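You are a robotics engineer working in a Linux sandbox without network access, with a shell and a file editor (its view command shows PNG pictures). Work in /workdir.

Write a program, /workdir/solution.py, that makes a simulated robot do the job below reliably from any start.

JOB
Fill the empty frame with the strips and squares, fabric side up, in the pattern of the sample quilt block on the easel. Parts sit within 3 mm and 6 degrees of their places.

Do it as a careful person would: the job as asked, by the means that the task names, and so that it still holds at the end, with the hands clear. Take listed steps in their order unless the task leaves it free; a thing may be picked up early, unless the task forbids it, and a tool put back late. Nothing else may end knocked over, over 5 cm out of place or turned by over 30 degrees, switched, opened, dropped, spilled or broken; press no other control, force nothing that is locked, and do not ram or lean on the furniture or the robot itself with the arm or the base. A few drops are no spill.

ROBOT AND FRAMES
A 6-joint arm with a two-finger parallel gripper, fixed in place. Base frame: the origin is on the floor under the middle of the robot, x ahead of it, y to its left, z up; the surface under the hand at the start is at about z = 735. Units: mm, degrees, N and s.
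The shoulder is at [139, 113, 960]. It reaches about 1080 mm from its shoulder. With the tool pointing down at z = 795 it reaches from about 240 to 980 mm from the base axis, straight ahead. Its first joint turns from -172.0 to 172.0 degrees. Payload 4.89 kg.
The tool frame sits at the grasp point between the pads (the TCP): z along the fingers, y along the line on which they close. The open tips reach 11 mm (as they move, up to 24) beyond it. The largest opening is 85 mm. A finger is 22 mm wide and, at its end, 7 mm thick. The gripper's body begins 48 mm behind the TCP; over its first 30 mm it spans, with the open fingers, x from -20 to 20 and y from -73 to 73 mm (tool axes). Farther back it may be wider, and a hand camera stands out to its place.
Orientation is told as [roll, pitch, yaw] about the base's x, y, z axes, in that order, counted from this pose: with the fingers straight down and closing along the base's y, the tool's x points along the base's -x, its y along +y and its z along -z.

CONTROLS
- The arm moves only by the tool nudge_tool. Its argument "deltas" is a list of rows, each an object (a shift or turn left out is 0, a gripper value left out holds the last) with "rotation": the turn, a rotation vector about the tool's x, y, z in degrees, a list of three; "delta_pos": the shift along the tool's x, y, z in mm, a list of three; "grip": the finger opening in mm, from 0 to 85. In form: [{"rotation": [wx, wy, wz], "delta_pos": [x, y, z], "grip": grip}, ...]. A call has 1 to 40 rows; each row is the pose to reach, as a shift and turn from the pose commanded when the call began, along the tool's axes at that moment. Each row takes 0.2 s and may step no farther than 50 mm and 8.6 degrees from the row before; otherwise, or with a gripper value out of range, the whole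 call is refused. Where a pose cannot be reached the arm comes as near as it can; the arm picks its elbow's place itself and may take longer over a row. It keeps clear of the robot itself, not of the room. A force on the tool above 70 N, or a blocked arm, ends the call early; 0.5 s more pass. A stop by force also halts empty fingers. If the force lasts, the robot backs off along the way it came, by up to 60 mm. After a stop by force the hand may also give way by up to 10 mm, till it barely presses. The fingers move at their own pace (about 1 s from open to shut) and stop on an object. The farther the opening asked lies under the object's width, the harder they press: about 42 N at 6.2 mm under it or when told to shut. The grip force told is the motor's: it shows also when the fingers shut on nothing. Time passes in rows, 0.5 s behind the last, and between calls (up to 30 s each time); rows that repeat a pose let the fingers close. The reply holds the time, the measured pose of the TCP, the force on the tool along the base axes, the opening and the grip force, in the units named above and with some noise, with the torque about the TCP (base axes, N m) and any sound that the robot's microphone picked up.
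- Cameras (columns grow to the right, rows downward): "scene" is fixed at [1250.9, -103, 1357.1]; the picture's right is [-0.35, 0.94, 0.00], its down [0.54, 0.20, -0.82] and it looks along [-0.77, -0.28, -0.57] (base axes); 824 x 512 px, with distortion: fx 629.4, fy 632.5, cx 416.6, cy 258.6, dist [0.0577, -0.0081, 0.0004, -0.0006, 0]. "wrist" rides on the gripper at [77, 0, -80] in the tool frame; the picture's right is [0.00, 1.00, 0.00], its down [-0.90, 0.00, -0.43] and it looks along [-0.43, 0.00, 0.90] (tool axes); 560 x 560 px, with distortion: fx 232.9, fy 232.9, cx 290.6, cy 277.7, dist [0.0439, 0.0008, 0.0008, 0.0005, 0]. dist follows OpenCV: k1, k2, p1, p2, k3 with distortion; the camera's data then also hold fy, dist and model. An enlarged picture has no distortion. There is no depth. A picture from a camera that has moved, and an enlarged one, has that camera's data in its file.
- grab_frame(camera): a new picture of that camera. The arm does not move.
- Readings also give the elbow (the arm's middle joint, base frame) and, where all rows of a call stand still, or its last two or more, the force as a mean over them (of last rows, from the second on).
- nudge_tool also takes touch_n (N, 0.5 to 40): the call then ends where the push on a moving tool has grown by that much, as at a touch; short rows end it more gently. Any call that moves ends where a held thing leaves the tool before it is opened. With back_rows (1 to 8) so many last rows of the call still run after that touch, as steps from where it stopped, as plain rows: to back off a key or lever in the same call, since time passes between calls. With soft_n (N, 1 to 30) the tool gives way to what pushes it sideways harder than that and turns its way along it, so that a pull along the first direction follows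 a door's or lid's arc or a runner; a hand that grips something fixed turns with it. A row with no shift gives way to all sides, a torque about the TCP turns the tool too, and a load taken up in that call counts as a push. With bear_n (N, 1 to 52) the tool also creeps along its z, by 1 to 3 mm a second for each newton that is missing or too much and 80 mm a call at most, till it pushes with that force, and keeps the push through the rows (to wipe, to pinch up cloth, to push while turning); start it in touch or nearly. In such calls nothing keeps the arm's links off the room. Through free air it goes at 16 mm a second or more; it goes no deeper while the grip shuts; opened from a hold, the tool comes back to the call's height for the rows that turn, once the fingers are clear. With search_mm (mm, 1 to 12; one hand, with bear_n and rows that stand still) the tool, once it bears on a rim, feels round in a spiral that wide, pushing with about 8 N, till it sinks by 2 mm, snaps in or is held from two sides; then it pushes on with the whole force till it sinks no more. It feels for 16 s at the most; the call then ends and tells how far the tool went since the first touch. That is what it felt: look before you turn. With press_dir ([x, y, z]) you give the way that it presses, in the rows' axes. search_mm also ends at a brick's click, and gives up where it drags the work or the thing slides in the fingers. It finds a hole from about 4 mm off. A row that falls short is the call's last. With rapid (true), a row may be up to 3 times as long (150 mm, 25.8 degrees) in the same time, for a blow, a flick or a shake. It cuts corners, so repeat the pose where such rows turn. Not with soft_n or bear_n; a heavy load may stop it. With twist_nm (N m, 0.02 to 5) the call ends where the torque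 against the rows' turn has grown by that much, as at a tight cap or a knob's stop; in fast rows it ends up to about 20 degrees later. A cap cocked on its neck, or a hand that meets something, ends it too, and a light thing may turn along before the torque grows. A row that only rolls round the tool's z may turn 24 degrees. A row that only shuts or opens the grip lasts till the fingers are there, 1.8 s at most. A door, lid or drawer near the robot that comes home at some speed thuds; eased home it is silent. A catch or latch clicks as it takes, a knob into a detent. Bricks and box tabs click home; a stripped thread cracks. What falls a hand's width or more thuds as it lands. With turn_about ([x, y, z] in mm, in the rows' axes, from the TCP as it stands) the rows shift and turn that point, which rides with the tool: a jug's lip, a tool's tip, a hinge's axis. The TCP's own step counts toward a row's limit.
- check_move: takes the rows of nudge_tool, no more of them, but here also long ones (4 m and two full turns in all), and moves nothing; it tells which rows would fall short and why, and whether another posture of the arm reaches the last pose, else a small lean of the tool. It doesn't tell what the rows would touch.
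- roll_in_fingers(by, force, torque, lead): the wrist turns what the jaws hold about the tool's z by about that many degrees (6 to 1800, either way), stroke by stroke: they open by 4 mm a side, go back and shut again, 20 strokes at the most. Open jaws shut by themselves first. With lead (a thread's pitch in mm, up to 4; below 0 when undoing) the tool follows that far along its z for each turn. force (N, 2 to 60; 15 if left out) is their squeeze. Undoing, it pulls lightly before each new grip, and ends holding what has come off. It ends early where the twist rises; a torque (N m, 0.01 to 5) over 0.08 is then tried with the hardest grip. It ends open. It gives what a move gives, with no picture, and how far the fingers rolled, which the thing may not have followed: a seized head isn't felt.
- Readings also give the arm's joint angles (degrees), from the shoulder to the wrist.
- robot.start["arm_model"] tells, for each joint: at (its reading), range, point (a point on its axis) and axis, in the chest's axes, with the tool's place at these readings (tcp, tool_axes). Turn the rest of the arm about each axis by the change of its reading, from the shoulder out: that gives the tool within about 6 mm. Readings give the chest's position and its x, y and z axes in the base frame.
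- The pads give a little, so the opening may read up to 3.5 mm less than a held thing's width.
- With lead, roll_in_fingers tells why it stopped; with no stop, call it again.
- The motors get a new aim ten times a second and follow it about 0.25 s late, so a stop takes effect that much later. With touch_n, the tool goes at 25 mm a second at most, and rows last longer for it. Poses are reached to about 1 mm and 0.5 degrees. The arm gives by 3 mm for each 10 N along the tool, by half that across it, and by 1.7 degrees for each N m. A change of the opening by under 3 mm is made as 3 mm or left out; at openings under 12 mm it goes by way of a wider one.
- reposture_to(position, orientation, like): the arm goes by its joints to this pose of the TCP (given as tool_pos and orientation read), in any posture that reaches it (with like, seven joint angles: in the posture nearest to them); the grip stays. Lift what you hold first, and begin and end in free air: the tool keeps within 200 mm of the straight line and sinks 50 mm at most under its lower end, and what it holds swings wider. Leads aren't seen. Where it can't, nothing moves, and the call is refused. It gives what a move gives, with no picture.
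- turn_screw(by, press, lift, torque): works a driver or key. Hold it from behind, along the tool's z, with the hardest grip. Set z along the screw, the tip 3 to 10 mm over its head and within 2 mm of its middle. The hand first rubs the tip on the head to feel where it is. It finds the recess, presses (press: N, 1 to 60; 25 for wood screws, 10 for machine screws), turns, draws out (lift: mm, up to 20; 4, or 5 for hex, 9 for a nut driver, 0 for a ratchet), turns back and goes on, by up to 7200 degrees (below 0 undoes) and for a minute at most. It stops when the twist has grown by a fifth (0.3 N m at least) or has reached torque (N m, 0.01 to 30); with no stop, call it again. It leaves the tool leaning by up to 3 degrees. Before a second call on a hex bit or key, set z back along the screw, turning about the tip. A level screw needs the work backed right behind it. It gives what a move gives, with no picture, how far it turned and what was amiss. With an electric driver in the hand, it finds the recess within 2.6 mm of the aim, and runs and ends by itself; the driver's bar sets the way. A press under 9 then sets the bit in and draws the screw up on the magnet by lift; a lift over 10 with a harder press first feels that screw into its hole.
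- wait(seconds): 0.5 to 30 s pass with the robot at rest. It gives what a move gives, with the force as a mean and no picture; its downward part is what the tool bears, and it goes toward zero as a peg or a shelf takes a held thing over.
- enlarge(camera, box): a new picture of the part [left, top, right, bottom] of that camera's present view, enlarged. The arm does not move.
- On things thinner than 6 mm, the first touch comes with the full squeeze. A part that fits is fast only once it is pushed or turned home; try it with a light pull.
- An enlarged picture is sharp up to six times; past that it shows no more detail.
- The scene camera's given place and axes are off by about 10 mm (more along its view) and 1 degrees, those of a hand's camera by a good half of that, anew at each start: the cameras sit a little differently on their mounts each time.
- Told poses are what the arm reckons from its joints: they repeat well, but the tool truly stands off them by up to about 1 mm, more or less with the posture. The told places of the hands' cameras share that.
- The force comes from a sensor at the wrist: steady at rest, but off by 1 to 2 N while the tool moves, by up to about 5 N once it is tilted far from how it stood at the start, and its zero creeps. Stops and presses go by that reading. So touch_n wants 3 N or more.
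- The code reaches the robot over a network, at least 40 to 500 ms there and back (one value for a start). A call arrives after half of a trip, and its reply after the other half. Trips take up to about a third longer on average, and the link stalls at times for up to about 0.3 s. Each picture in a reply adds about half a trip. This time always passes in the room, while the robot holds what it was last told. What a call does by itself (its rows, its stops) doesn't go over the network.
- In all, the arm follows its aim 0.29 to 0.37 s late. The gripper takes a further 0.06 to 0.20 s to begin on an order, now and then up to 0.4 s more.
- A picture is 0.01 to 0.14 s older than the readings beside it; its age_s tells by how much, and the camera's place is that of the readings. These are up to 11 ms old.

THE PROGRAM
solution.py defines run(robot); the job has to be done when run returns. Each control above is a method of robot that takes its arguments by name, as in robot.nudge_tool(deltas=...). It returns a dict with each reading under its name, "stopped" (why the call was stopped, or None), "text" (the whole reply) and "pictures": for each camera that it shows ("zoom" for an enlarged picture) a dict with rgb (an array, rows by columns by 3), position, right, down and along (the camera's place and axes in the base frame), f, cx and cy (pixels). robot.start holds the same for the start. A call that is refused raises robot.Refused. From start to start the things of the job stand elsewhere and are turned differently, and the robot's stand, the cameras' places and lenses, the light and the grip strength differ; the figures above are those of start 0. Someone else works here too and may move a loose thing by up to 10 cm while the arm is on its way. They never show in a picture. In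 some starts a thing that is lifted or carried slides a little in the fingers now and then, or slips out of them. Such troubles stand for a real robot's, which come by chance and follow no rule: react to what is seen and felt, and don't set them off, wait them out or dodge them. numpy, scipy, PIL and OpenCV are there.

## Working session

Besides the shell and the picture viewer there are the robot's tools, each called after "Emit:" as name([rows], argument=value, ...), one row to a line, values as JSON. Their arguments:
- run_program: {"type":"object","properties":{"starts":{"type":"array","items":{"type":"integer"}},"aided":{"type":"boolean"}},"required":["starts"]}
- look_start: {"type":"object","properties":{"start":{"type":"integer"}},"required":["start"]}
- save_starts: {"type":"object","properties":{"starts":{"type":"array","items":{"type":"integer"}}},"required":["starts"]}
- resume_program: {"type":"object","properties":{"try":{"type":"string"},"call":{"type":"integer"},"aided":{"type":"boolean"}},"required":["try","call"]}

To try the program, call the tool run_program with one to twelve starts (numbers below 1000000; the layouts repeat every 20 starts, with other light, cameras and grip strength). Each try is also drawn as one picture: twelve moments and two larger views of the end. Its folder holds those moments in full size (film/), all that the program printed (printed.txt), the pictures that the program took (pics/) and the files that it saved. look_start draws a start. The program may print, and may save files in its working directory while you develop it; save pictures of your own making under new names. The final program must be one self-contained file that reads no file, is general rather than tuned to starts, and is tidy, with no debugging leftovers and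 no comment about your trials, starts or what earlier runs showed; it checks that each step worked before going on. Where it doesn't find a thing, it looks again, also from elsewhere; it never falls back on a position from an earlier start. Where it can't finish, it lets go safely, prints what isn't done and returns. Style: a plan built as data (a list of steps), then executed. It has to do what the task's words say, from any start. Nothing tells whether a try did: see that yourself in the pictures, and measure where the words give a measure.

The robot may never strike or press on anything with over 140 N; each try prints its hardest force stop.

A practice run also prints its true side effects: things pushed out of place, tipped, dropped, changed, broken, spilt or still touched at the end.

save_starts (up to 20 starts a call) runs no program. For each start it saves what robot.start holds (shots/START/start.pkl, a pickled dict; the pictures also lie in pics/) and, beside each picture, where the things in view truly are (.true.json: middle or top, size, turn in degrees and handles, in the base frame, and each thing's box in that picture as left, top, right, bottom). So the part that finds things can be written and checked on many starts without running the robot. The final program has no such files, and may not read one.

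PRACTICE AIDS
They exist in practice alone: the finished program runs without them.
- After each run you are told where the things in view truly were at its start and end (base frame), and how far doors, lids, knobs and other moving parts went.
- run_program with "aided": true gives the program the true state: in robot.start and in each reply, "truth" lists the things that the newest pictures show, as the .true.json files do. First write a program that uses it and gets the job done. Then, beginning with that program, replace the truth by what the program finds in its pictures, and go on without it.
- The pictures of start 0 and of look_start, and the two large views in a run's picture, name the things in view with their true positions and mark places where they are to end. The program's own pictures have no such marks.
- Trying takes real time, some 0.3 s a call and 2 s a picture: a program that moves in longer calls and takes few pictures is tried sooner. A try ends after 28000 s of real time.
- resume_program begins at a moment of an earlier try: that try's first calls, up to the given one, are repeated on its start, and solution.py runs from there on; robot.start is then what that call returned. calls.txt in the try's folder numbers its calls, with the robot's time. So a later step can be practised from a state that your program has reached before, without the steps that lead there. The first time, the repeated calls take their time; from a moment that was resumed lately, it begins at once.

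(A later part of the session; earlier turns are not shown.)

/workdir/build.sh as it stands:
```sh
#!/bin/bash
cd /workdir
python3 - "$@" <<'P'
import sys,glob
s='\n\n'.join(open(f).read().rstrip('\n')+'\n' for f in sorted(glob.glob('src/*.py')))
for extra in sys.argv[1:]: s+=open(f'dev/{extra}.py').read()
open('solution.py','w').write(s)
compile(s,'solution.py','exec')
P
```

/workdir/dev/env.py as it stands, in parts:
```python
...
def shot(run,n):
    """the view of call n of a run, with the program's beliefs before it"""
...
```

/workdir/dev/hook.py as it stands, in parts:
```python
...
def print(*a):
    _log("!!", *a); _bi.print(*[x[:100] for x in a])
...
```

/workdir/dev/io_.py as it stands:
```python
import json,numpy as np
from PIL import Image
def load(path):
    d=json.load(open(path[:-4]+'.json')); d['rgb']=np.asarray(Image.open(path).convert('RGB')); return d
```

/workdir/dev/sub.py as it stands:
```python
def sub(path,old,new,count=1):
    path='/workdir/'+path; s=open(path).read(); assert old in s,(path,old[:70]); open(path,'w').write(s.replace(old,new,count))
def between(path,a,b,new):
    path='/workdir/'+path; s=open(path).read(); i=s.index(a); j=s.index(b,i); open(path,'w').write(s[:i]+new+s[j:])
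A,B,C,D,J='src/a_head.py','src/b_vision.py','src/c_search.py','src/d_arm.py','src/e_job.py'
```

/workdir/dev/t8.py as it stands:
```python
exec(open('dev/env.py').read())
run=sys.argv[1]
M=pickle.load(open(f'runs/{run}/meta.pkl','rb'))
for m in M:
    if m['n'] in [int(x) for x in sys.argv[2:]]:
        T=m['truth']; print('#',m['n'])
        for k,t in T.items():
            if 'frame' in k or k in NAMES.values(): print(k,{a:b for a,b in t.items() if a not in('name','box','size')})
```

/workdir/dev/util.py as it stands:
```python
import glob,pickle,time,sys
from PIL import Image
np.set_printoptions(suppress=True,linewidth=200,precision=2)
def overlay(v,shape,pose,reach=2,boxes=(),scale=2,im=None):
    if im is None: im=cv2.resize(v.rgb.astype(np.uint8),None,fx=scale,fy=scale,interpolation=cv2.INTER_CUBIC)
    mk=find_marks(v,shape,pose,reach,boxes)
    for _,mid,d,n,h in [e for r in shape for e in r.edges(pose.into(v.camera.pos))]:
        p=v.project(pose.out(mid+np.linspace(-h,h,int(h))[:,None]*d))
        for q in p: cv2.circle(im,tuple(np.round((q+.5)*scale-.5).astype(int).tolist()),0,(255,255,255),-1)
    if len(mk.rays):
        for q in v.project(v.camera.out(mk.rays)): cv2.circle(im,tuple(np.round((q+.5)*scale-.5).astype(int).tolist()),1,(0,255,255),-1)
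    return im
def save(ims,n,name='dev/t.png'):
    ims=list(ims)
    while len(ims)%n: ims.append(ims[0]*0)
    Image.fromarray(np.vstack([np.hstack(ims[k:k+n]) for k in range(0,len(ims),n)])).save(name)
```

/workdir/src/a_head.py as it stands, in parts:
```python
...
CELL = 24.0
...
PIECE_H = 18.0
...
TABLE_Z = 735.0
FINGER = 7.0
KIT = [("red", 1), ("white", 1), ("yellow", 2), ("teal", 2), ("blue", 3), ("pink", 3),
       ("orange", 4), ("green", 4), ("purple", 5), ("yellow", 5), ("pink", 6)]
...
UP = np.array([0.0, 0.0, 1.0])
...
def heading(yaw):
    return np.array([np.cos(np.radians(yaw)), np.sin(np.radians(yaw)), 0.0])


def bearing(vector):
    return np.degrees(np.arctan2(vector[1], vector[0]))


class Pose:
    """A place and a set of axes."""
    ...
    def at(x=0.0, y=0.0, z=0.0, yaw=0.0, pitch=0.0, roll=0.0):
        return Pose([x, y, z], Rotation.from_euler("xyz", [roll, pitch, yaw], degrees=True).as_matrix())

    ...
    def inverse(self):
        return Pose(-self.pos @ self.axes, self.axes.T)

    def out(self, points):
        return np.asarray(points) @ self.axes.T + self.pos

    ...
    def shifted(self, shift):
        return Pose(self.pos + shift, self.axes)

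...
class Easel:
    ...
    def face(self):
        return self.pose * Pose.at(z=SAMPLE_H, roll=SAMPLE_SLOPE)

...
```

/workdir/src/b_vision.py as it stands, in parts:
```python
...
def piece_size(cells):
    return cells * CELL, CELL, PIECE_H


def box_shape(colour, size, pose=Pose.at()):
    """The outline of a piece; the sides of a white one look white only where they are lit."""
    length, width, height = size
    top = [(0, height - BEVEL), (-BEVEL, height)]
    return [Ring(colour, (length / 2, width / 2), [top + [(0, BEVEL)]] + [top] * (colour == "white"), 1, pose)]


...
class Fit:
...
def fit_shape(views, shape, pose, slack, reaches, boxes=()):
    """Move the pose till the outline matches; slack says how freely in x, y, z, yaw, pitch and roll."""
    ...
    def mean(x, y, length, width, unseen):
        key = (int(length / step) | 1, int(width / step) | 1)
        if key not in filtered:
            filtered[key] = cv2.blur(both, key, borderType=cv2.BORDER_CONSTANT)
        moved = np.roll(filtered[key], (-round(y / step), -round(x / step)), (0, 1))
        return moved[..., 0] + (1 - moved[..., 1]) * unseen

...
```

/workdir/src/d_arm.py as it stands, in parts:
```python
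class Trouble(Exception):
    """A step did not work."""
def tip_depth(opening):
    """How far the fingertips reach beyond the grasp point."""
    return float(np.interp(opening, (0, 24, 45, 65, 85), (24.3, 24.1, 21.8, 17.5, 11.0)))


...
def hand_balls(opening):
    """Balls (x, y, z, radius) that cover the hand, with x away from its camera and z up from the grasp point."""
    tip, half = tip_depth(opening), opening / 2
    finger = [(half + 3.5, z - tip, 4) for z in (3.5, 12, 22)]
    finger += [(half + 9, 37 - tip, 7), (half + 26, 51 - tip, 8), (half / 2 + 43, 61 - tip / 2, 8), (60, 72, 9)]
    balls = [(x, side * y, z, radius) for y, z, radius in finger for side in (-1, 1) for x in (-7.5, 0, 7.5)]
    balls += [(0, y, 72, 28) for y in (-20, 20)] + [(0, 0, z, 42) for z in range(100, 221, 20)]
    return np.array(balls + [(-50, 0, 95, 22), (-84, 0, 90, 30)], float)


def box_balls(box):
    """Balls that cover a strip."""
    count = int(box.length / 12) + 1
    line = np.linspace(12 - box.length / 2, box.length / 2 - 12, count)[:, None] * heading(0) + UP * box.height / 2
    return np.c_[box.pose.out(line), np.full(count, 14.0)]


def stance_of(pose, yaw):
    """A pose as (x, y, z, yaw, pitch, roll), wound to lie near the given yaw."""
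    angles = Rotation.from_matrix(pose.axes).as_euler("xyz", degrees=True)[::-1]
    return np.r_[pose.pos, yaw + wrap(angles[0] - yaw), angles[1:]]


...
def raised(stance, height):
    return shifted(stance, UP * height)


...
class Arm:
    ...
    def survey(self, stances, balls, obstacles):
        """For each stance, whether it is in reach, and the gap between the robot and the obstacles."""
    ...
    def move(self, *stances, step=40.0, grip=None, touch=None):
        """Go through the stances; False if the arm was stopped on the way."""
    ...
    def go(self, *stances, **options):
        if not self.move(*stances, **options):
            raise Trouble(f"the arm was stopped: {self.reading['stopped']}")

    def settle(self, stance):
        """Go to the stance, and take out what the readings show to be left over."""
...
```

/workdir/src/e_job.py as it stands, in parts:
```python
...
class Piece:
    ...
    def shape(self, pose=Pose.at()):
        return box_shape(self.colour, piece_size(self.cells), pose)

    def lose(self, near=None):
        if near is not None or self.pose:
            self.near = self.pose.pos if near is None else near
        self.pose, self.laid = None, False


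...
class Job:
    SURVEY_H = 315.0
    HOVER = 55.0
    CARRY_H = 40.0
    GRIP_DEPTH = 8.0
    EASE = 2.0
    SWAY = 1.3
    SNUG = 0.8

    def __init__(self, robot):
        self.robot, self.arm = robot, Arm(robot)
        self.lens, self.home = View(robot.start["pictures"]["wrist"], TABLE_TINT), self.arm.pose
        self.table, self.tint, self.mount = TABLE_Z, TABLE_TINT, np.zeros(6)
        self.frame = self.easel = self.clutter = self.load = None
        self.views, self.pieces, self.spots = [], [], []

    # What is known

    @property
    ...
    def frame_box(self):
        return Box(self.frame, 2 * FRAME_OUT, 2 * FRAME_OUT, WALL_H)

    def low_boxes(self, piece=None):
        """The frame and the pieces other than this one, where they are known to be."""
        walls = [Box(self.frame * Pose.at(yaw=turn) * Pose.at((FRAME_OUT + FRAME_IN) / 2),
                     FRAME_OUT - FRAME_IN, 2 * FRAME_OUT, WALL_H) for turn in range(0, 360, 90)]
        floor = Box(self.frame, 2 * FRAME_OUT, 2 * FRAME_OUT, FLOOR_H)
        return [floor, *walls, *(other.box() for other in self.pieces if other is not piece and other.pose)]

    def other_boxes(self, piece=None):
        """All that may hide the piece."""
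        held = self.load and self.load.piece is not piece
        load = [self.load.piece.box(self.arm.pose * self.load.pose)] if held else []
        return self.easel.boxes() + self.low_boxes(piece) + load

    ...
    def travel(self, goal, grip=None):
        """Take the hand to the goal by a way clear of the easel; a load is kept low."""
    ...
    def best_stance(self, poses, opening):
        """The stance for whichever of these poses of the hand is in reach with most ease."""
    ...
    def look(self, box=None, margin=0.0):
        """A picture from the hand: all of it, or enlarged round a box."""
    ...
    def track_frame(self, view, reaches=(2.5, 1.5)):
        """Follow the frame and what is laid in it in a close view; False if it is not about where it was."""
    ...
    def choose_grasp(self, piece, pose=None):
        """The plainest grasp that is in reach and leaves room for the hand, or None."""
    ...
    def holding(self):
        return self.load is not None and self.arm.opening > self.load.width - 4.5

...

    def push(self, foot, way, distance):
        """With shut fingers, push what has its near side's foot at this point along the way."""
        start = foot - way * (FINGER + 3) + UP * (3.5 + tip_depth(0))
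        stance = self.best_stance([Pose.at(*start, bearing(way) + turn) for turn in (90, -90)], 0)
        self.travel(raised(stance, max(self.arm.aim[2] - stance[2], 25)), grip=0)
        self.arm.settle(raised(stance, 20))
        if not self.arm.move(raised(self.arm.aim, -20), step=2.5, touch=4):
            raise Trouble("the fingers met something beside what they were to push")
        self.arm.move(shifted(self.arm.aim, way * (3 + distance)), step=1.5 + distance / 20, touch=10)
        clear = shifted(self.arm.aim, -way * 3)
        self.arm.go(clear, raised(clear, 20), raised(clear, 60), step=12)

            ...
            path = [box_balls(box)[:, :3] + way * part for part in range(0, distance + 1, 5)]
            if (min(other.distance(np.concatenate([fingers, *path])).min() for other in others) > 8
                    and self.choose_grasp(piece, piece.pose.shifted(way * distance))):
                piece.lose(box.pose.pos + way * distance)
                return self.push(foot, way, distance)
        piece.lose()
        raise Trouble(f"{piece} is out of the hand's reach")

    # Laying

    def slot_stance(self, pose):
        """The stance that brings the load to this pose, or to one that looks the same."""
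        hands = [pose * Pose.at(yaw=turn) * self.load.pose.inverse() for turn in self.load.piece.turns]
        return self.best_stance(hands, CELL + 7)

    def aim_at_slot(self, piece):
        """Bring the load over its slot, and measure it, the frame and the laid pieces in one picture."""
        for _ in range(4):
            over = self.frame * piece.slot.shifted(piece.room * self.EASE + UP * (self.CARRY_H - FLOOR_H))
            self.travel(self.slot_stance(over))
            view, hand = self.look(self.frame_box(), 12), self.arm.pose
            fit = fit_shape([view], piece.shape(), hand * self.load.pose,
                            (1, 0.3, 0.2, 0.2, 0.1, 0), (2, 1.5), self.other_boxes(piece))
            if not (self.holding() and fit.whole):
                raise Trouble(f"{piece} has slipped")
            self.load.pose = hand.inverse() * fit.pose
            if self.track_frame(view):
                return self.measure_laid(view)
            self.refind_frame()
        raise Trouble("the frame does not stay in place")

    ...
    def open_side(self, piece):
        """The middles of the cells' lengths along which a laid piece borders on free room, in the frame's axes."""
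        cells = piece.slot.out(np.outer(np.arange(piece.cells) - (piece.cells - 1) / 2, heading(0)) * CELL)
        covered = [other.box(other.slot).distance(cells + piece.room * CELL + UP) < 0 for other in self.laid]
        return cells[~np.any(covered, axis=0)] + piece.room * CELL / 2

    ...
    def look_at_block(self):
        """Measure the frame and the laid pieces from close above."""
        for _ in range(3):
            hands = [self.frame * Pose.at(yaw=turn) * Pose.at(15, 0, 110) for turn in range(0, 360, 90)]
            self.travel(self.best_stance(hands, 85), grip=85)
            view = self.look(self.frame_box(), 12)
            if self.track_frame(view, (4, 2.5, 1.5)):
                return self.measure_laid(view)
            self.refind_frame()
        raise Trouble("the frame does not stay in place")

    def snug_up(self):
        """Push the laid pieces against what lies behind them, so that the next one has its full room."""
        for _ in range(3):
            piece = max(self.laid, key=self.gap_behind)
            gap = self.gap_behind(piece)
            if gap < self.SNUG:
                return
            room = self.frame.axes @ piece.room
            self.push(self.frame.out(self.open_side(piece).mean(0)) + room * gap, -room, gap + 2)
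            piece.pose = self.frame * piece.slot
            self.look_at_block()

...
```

View /workdir/dev/t.png

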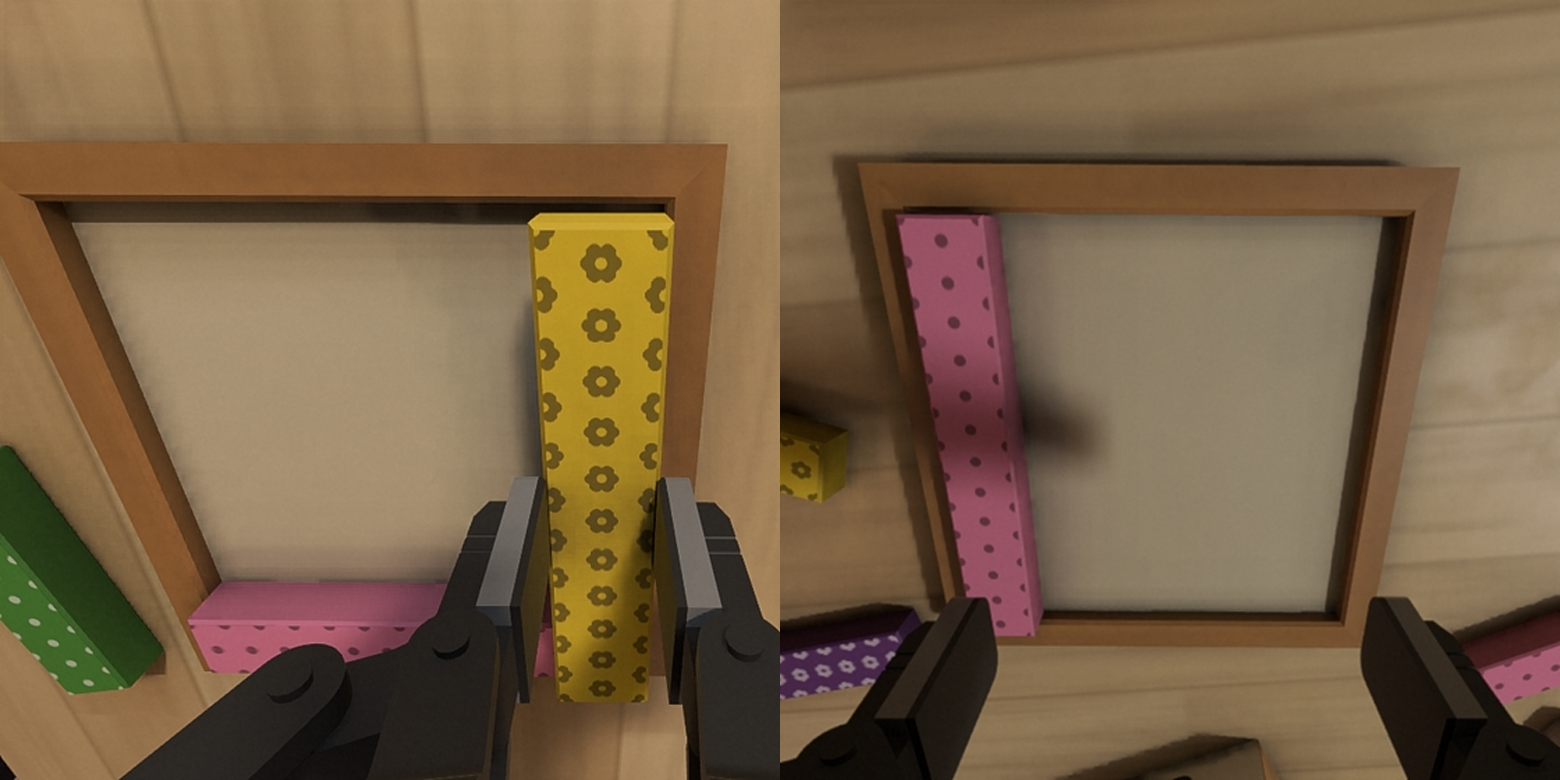

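```bash
cd /workdir && python3 dev/t8.py 013_start21 121 138 | grep "yellow long"; grep -n "in hand\|> study\|< study\|> take\|> set_aside\|> insert\|> shove" runs/013_start21/log.txt | cut -c1-140 | head -30; cat > dev/t10.py <<'E'
exec(open('dev/env.py').read())
run='runs/013_start21'
for n in (121,138):
    v,m=shot(run,n); hand=m['hand']
    f=fit_shape([v],box_shape('yellow',piece_size(5)),hand*Pose.at(0,0,-34.3),(4,0.3,4,0.2,4,0),(6,4,3,1.5))
    print(stance_of(hand.inverse()*f.pose,0),f.hits,f.sought)
E
python3 dev/t10.py
```

```text
yellow long strip {'centre': [359.0, -542.0, 780.0], 'yaw': -178.0, 'tilt': 0, 'foot_top_z': [771.0, 789.0]}
yellow long strip {'centre': [359.0, -542.0, 780.0], 'yaw': -178.0, 'tilt': 0, 'foot_top_z': [771.0, 790.0]}
23:> study_sample
28:< study_sample easel [ 395.85 -748.62  734.6  -178.38    0.      0.  ] cpu 2.2
35:> take the pink strip of 6 cells
40:< take in hand [ -0.18   0.   -33.4   -0.     0.1    0.  ] w 24.0 cpu 0.0
41:> insert the pink strip of 6 cells
55:> study the pink strip of 6 cells
61:< study True [array([ 480.95, -473.85,  746.14,  161.6 ,   -8.79,    3.28])] cpu 7.2
62:> take the pink strip of 6 cells
68:< take in hand [  0.49   0.   -34.77 180.    -0.31  -0.  ] w 24.0 cpu 0.0
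69:> insert the pink strip of 6 cells
74:< aim_at_slot in hand [   0.17    0.03  -34.69 -179.86   -0.32   -0.  ] gaps [] cpu 0.1
152:> take the yellow strip of 5 cells
157:< take in hand [ -1.16   0.   -34.09 180.    -0.3    0.  ] w 24.0 cpu 0.0
158:> insert the yellow strip of 5 cells
165:> set_aside
178:> take the yellow strip of 5 cells
183:< take in hand [  -0.03   -0.    -34.3  -180.     -0.1     0.  ] w 24.0 cpu 0.0
184:> insert the yellow strip of 5 cells
191:> set_aside
204:> take the yellow strip of 5 cells
209:< take in hand [ -0.07  -0.   -34.4  180.    -0.2    0.  ] w 24.0 cpu 0.0
210:> insert the yellow strip of 5 cells
216:< aim_at_slot in hand [  -0.34   -0.17  -34.19 -179.95   -0.14   -0.  ] gaps [-0.53] cpu 0.1
[ -1.05  -0.09 -37.56   0.04  -0.07  -0.  ] [ 8 30  8 30] [ 8 30  8 30]
[ -0.53  -0.45 -37.89   0.02  -0.06   0.  ] [ 8 31  8 30] [ 8 31  8 30]
```

```bash
cd /workdir && python3 - <<'E'
exec(open('/workdir/dev/sub.py').read())
sub(A,"\nFINGER = 7.0","")
between(D,"    finger = [(half + 3.5","    balls += [(0, y, 72",'''    pad = [(x, half + 3.5, z - tip, 4) for x in (-7.5, 0, 7.5) for z in (3.5, 12, 22)]
    links = [(half + 7, 10 - tip, 4.5), (half + 8, 20 - tip, 5), (half + 9, 37 - tip, 7), (half + 26, 51 - tip, 8),
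             (half / 2 + 43, 61 - tip / 2, 8), (60, 72, 9)]
    finger = pad + [(x, *link) for link in links for x in (-6, 6)]
    balls = [(x, side * y, z, radius) for x, y, z, radius in finger for side in (-1, 1)]
''')
between(J,"    def push(self","    # Laying",'''    def push_stance(self, edge, way):
        """The hand, leaning back, with one finger just behind the edge of a top face and the other above that face."""
        tip = Pose.at(*(edge - way * self.RUN_UP - UP * 12), bearing(way) - 90, 0, 18)
        hand = tip * Pose.at(0, self.PUSH_OPENING / 2, tip_depth(self.PUSH_OPENING))
        return self.best_stance([hand, hand * Pose.at(yaw=180)], self.PUSH_OPENING)

    def push(self, edge, way, distance):
        """Push what has this upper edge along the way."""
        stance = self.push_stance(edge, way)
        self.travel(raised(stance, max(self.arm.aim[2] - stance[2], 22)), grip=self.PUSH_OPENING)
        self.arm.settle(raised(stance, 18))
        if not self.arm.move(raised(self.arm.aim, -18), step=2.5, touch=4):
            raise Trouble("the finger met something beside what it was to push")
        self.arm.move(shifted(self.arm.aim, way * (self.RUN_UP + distance)), step=1.5 + distance / 20, touch=10)
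        clear = shifted(self.arm.aim, -way * self.RUN_UP)
        self.arm.go(clear, raised(clear, 20), raised(clear, 60), step=12)

    def shove(self, piece):
        """Push a piece that is hemmed in to where it can be gripped."""
        box, others = piece.box(), [self.easel, self.clutter, *self.low_boxes(piece)]
        for distance, turn in product(range(15, 160, 15), range(0, 360, 90)):
            way = heading(box.pose.yaw + turn)
            edge = box.pose.out(UP * box.height) - way * (box.width if turn % 180 else box.length) / 2
            steps = way * np.arange(0, distance + 1, 5)[:, None]
            path = box_balls(box)[:, None, :3] + steps
            if min(other.distance(path).min() for other in others) > 8:
                stances = np.array([shifted(self.push_stance(edge, way), step) for step in steps])
                reached, gaps = self.arm.survey(stances, hand_balls(self.PUSH_OPENING), others)
                if reached.all() and gaps.min() > -1 and self.choose_grasp(piece, piece.pose.shifted(steps[-1])):
                    piece.lose(box.pose.pos + steps[-1])
                    return self.push(edge, way, distance)
        piece.lose()
        raise Trouble(f"{piece} is out of the hand's reach")

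''')
sub(J,"    SNUG = 0.8\n","    SNUG = 0.8\n    RUN_UP = 2.5\n    PUSH_OPENING = 45.0\n")
sub(J,"self.open_side(piece).mean(0)) + room * gap, -room, gap + 2)","self.open_side(piece).mean(0) + UP * PIECE_H) + room * gap, -room, gap + 2)")
sub(J,"if self.track_frame(view, (4, 2.5, 1.5)):\n                return self.measure_laid","if self.track_frame(view, (6, 3, 1.5)):\n                return self.measure_laid")
between(J,"            view, hand = self.look(self.frame_box(), 12), self.arm.pose","            if self.track_frame(view):\n                return self.measure",'''            view = self.look(self.frame_box(), 12)
            self.measure_load(view)
''')
sub(J,'''    def aim_at_slot(self''','''    def measure_load(self, view):
        """Find just where the load sits between the pads, also if it has slid down a little."""
        piece, hand = self.load.piece, self.arm.pose
        for slack, reaches in (((1, 0.3, 0.2, 0.2, 0.1, 0), (3, 1.5)), ((0.3, 0.3, 4, 0.2, 0.1, 0), (7, 4, 2, 1.5))):
            fit = fit_shape([view], piece.shape(), hand * self.load.pose, slack, reaches, self.other_boxes(piece))
            pose = hand.inverse() * fit.pose
            if (self.holding() and fit.whole and fit.share > 0.75 and abs(pose.pos[0] - self.load.pose.pos[0]) < 1.2
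                    and pose.pos[2] + PIECE_H + tip_depth(CELL) > 3):
                self.load.pose = pose
                return
        raise Trouble(f"{piece} has slipped")

    def aim_at_slot(self''')
E
./build.sh hook
```

```text
(no output)
```

Emit:
run_program(starts=[21,26], aided=true)

```text
start 21: the program ran to its end; ended at 696 s after 356 calls; force stops 0; side effects: none; picture: runs/014_start21/film.png
truly, at the start (base frame, mm): empty frame middle [351.0, -484.0, 744.0], turned 2.0 degrees; red square middle [161.0, -477.0, 744.0], turned -73.0 degrees; white square middle [588.0, -579.0, 744.0], turned 24.0 degrees; yellow short strip middle [443.0, -320.0, 744.0], turned -95.0 degrees; teal short strip middle [640.0, -629.0, 744.0], turned -83.0 degrees; blue short strip middle [655.0, -403.0, 744.0], turned 5.0 degrees; pink short strip middle [580.0, -651.0, 744.0], turned -69.0 degrees; orange strip middle [504.0, -380.0, 744.0], turned -177.0 degrees; green strip middle [289.0, -348.0, 744.0], turned 11.0 degrees; purple long strip middle [387.0, -635.0, 744.0], turned 14.0 degrees; yellow long strip middle [152.0, -344.0, 744.0], turned -86.0 degrees; pink long strip middle [533.0, -465.0, 744.0], turned -170.0 degrees; quilt block sample middle [396.0, -775.0, 830.0], turned -178.0 degrees
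truly, at the end (base frame, mm): empty frame middle [351.0, -484.0, 744.0], turned 2.0 degrees; red square middle [363.0, -471.0, 755.0], turned -88.0 degrees; white square middle [364.0, -495.0, 755.0], turned 2.0 degrees; yellow short strip middle [339.0, -484.0, 755.0], turned -88.0 degrees; teal short strip middle [349.0, -447.0, 755.0], turned 2.0 degrees; blue short strip middle [388.0, -470.0, 755.0], turned 92.0 degrees; pink short strip middle [364.0, -520.0, 755.0], turned 2.0 degrees; orange strip middle [315.0, -485.0, 755.0], turned -88.0 degrees; green strip middle [349.0, -423.0, 755.0], turned 2.0 degrees; purple long strip middle [411.0, -469.0, 755.0], turned 92.0 degrees; yellow long strip middle [366.0, -544.0, 755.0], turned 2.0 degrees; pink long strip middle [291.0, -486.0, 755.0], turned 92.0 degrees; quilt block sample middle [396.0, -775.0, 830.0], turned -178.0 degrees
lay the pink strip of 6 cells: the arm was stopped: stopped in row 11: the held thing left the tool;
The block is laid.

start 26: the program ran to its end; ended at 686 s after 334 calls; force stops 0; side effects: none; picture: runs/014_start26/film.png
truly, at the start (base frame, mm): empty frame middle [377.0, 469.0, 744.0], turned -5.0 degrees; red square middle [500.0, 327.0, 744.0], turned -94.0 degrees; white square middle [387.0, 313.0, 744.0], turned -63.0 degrees; yellow short strip middle [523.0, 552.0, 744.0], turned 175.0 degrees; teal short strip middle [185.0, 416.0, 744.0], turned -44.0 degrees; blue short strip middle [269.0, 333.0, 744.0], turned -174.0 degrees; pink short strip middle [284.0, 794.0, 744.0], turned -33.0 degrees; orange strip middle [137.0, 590.0, 744.0], turned -64.0 degrees; green strip middle [537.0, 420.0, 744.0], turned 177.0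 degrees; purple long strip middle [515.0, 702.0, 744.0], turned 35.0 degrees; yellow long strip middle [620.0, 482.0, 744.0], turned -91.0 degrees; pink long strip middle [160.0, 499.0, 744.0], turned 9.0 degrees; quilt block sample middle [344.0, 660.0, 830.0], turned 2.0 degrees
truly, at the end (base frame, mm): empty frame middle [378.0, 470.0, 744.0], turned -5.0 degrees; red square middle [366.0, 458.0, 755.0], turned -94.0 degrees; white square middle [368.0, 483.0, 755.0], turned -95.0 degrees; yellow short strip middle [391.0, 469.0, 755.0], turned 85.0 degrees; teal short strip middle [376.0, 434.0, 755.0], turned -4.0 degrees; blue short strip middle [341.0, 461.0, 755.0], turned -95.0 degrees; pink short strip middle [369.0, 508.0, 755.0], turned -5.0 degrees; orange strip middle [415.0, 468.0, 755.0], turned -95.0 degrees; green strip middle [373.0, 410.0, 755.0], turned 175.0 degrees; purple long strip middle [317.0, 462.0, 755.0], turned 85.0 degrees; yellow long strip middle [371.0, 531.0, 755.0], turned -5.0 degrees; pink long strip middle [439.0, 465.0, 755.0], turned -95.0 degrees; quilt block sample middle [344.0, 660.0, 830.0], turned 2.0 degrees
truly, parts that move: star punch lever turns from 0 (shut) to 54 (open) degrees: -0 at the start, -0 to -0 on the way, -0 at the end
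The block is laid.
```

```bash
cd /workdir && cat > dev/judge.py <<'E'
"""summary of runs"""
import sys,glob,re,numpy as np
np.set_printoptions(suppress=True,linewidth=200,precision=1)
for d in sorted(glob.glob(f'runs/{sys.argv[1]}_*')):
    L=open(d+'/log.txt').read().split('\n')
    gaps=[max(map(float,re.search(r'\[(.*)\]',l)[1].split())) for l in L if l.startswith('< look_at_block')]
    proud=[float(l.split()[3]) for l in L if l.startswith('< press')]
    F=[];ins=False
    for l in L:
        if l.startswith('> '): ins=l.startswith('> aim_at')
        if ins and ' T ' in l: F.append(float(re.search(r'F \[(.*?)\]',l)[1].split(',')[2]))
    ev={}
    for l in L:
        m=re.match(r'> (study the|set_aside|refind|recover|shove|push|look_round)',l)
        if m: ev[m[1]]=ev.get(m[1],0)+1
    pr=[float(l.split()[1]) for l in L if l.startswith('  print')]
    print(d[5:],ev,'gap',np.array(gaps).max(initial=-9).round(1),'proud',np.abs(proud).max(initial=0).round(1),'Fz',np.sort(F)[-3:],'print',min(pr,default=0))
    for l in L:
        if (l.startswith('!!') and 'is laid' not in l) or 'Error' in l: print('     ',l[3:110])
    if len(sys.argv)>2: print('   ',np.array(gaps),np.array(F))
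E
python3 dev/judge.py 014 v; grep -h "in hand.*gaps" runs/014_start21/log.txt | cut -c1-150; awk '/> lay the red/,/> lay the white/' runs/014_start26/log.txt | cut -c1-130 | tail -22
```

```text
014_start21 {'look_round': 3, 'recover': 2, 'study the': 1, 'push': 10, 'set_aside': 1} gap 0.2 proud 0.4 Fz [0.2 0.2 0.4] print 0.059
      lay the pink strip of 6 cells: the arm was stopped: stopped in row 11: the held thing left the tool; the co
    [-0.2 -0.1 -0.3 -0.4 -0.3  0.2 -0.3  0.  -0.3 -0.2] [-0.5 -0.8 -0.2 -0.3  0.2 -0.4 -0.4 -0.3  0.2 -0.1  0.4]
014_start26 {'look_round': 2, 'push': 11, 'set_aside': 1, 'recover': 1} gap 0.9 proud 0.3 Fz [0.5 0.5 0.7] print 0.06
    [-0.4 -0.1 -0.1 -0.3 -0.3 -0.2 -0.2  0.9 -0.3 -0.4 -0.2] [ 0.1  0.5  0.3  0.4 -0.1  0.3 -0.2  0.1 -0.1  0.5  0.7]
< aim_at_slot in hand [   0.23   -0.03  -33.82 -179.9    -0.15   -0.  ] gaps [] cpu 0.1
< aim_at_slot in hand [   0.54    0.15  -32.24 -179.93   -0.3    -0.  ] gaps [-0.08] cpu 0.1
< aim_at_slot in hand [ -0.4    0.12 -34.62   0.11   0.2    0.  ] gaps [-0.3  0.1] cpu 0.1
< aim_at_slot in hand [   0.66   -0.22  -32.6  -179.89    0.21    0.  ] gaps [-0.91 -0.33  0.04] cpu 0.2
< aim_at_slot in hand [   0.43    0.3   -35.39 -179.86    0.48    0.  ] gaps [-0.54 -1.   -0.34 -0.13] cpu 0.2
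< aim_at_slot in hand [  -0.98    0.27  -35.   -179.83   -0.37   -0.  ] gaps [-1.   -0.54 -1.   -0.56  0.06] cpu 0.3
< aim_at_slot in hand [  0.06  -0.09 -33.91   0.02   0.29   0.  ] gaps [-1.   -1.   -0.91 -0.02 -0.3  -0.01] cpu 0.3
< aim_at_slot in hand [  12.02    0.41  -33.79 -179.94   -0.11   -0.  ] gaps [-1.   -1.   -1.   -0.65 -0.42 -0.23 -1.  ] cpu 0.2
< aim_at_slot in hand [   0.55   -0.01  -33.81 -179.99    0.2     0.  ] gaps [-1.   -1.   -1.   -1.   -0.39 -0.26 -0.27 -0.06] cpu 0.3
< aim_at_slot in hand [ -0.16   0.   -33.36  90.01   0.     0.  ] gaps [-1.   -1.   -1.   -1.   -1.   -1.   -0.37 -0.49 -0.25] cpu 0.3
< aim_at_slot in hand [  0.02   0.   -33.72   0.     0.21   0.  ] gaps [-1.   -1.   -1.   -1.   -1.   -0.36 -0.59 -1.   -0.61 -0.14] cpu 0.3
   #294 t608 n3  [366.5, 461.8, 806.5] [-0.4, 0.2, 85.5] F [-0.4, 0.0, -0.6] M [0.0, -0.07, -0.01] op 31.2 0.1  
   #295 t609 n2  [366.7, 461.6, 807.4] [-0.4, 0.2, 85.5] F [-0.7, 0.0, -0.3] M [0.01, -0.11, -0.02] op 31.2 0.0  
   #296 t611 n3  [366.8, 461.6, 807.4] [0.0, -0.1, 85.5] F [-0.41, -0.05, -0.14] M [0.01, -0.03, -0.02] op 0.0 16.3  
   #297 t616 n18 T [366.4, 461.5, 788.1] [0.0, -0.1, 85.5] F [-0.5, 0.1, 0.5] M [-0.02, -0.07, 0.01] op 0.0 11.8 stopped in row 18
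   #298 t617 n2  [366.4, 461.4, 798.0] [0.0, -0.1, 85.5] F [-0.8, -0.3, 0.0] M [0.05, -0.12, -0.01] op 0.0 16.4  
< press proud -0.20 cpu 0.0
> push
   #299 t621 n15  [366.2, 461.3, 801.6] [-17.8, 0.1, -4.7] F [-0.6, -0.2, -0.7] M [0.02, -0.1, 0.02] op 45.2 0.1  
   #300 t622 n2  [366.3, 461.3, 797.2] [-17.8, 0.0, -4.7] F [-0.6, -0.1, -0.6] M [-0.02, -0.11, 0.04] op 45.2 0.0  
   #301 t623 n2  [366.3, 461.3, 797.3] [-17.8, 0.0, -4.2] F [-0.6, -0.4, -0.5] M [0.03, -0.1, 0.03] op 45.2 0.1  
   #302 t626 n9 T [366.5, 461.3, 779.5] [-17.8, 0.0, -4.2] F [-0.4, -0.4, -0.9] M [-0.01, -0.08, 0.04] op 45.2 0.0  
   #303 t627 n5 T [365.7, 455.0, 780.0] [-17.8, 0.0, -4.2] F [-0.7, 0.1, -1.1] M [0.0, -0.12, 0.03] op 45.2 0.2  
   #304 t630 n8  [365.9, 457.3, 839.3] [-17.8, 0.0, -4.2] F [-1.1, -0.9, -0.9] M [0.09, -0.16, 0.03] op 45.2 0.0  
> look_at_block
   #305 t631 n4  [394.3, 469.4, 845.1] [0.1, -0.2, -4.6] F [-0.5, -0.5, 0.0] M [0.06, -0.08, -0.01] op 85.2 0.1  
  fit#306 None d [ 0.23  0.38  0.   -0.02  0.   -0.  ] [38 40 40 33] [38 40 40 33] 0.72 unsound
  fit#306 pink d [-0.19 -0.45  0.    0.4   0.    0.  ] [ 8 32  0  1] [ 8 32  0 12] 0.79 unsound
  fit#306 blue d [-0.16  0.03  0.    0.57  0.    0.  ] [ 7 22  8 21] [ 8 32  8 32] 0.72 
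  fit#306 yellow d [ 0.1   0.12  0.   -1.85  0.    0.  ] [ 8 10  8 20] [ 8 10  8 20] 1.0 
  fit#306 red d [-0.27 -0.52  0.    0.29  0.    0.  ] [8 8 0 5] [8 8 0 8] 0.88 
< look_at_block gaps [-1.   -1.   -1.   -1.   -1.   -0.23 -0.68 -1.   -0.37 -0.53] cpu 0.4
> lay the white square
```

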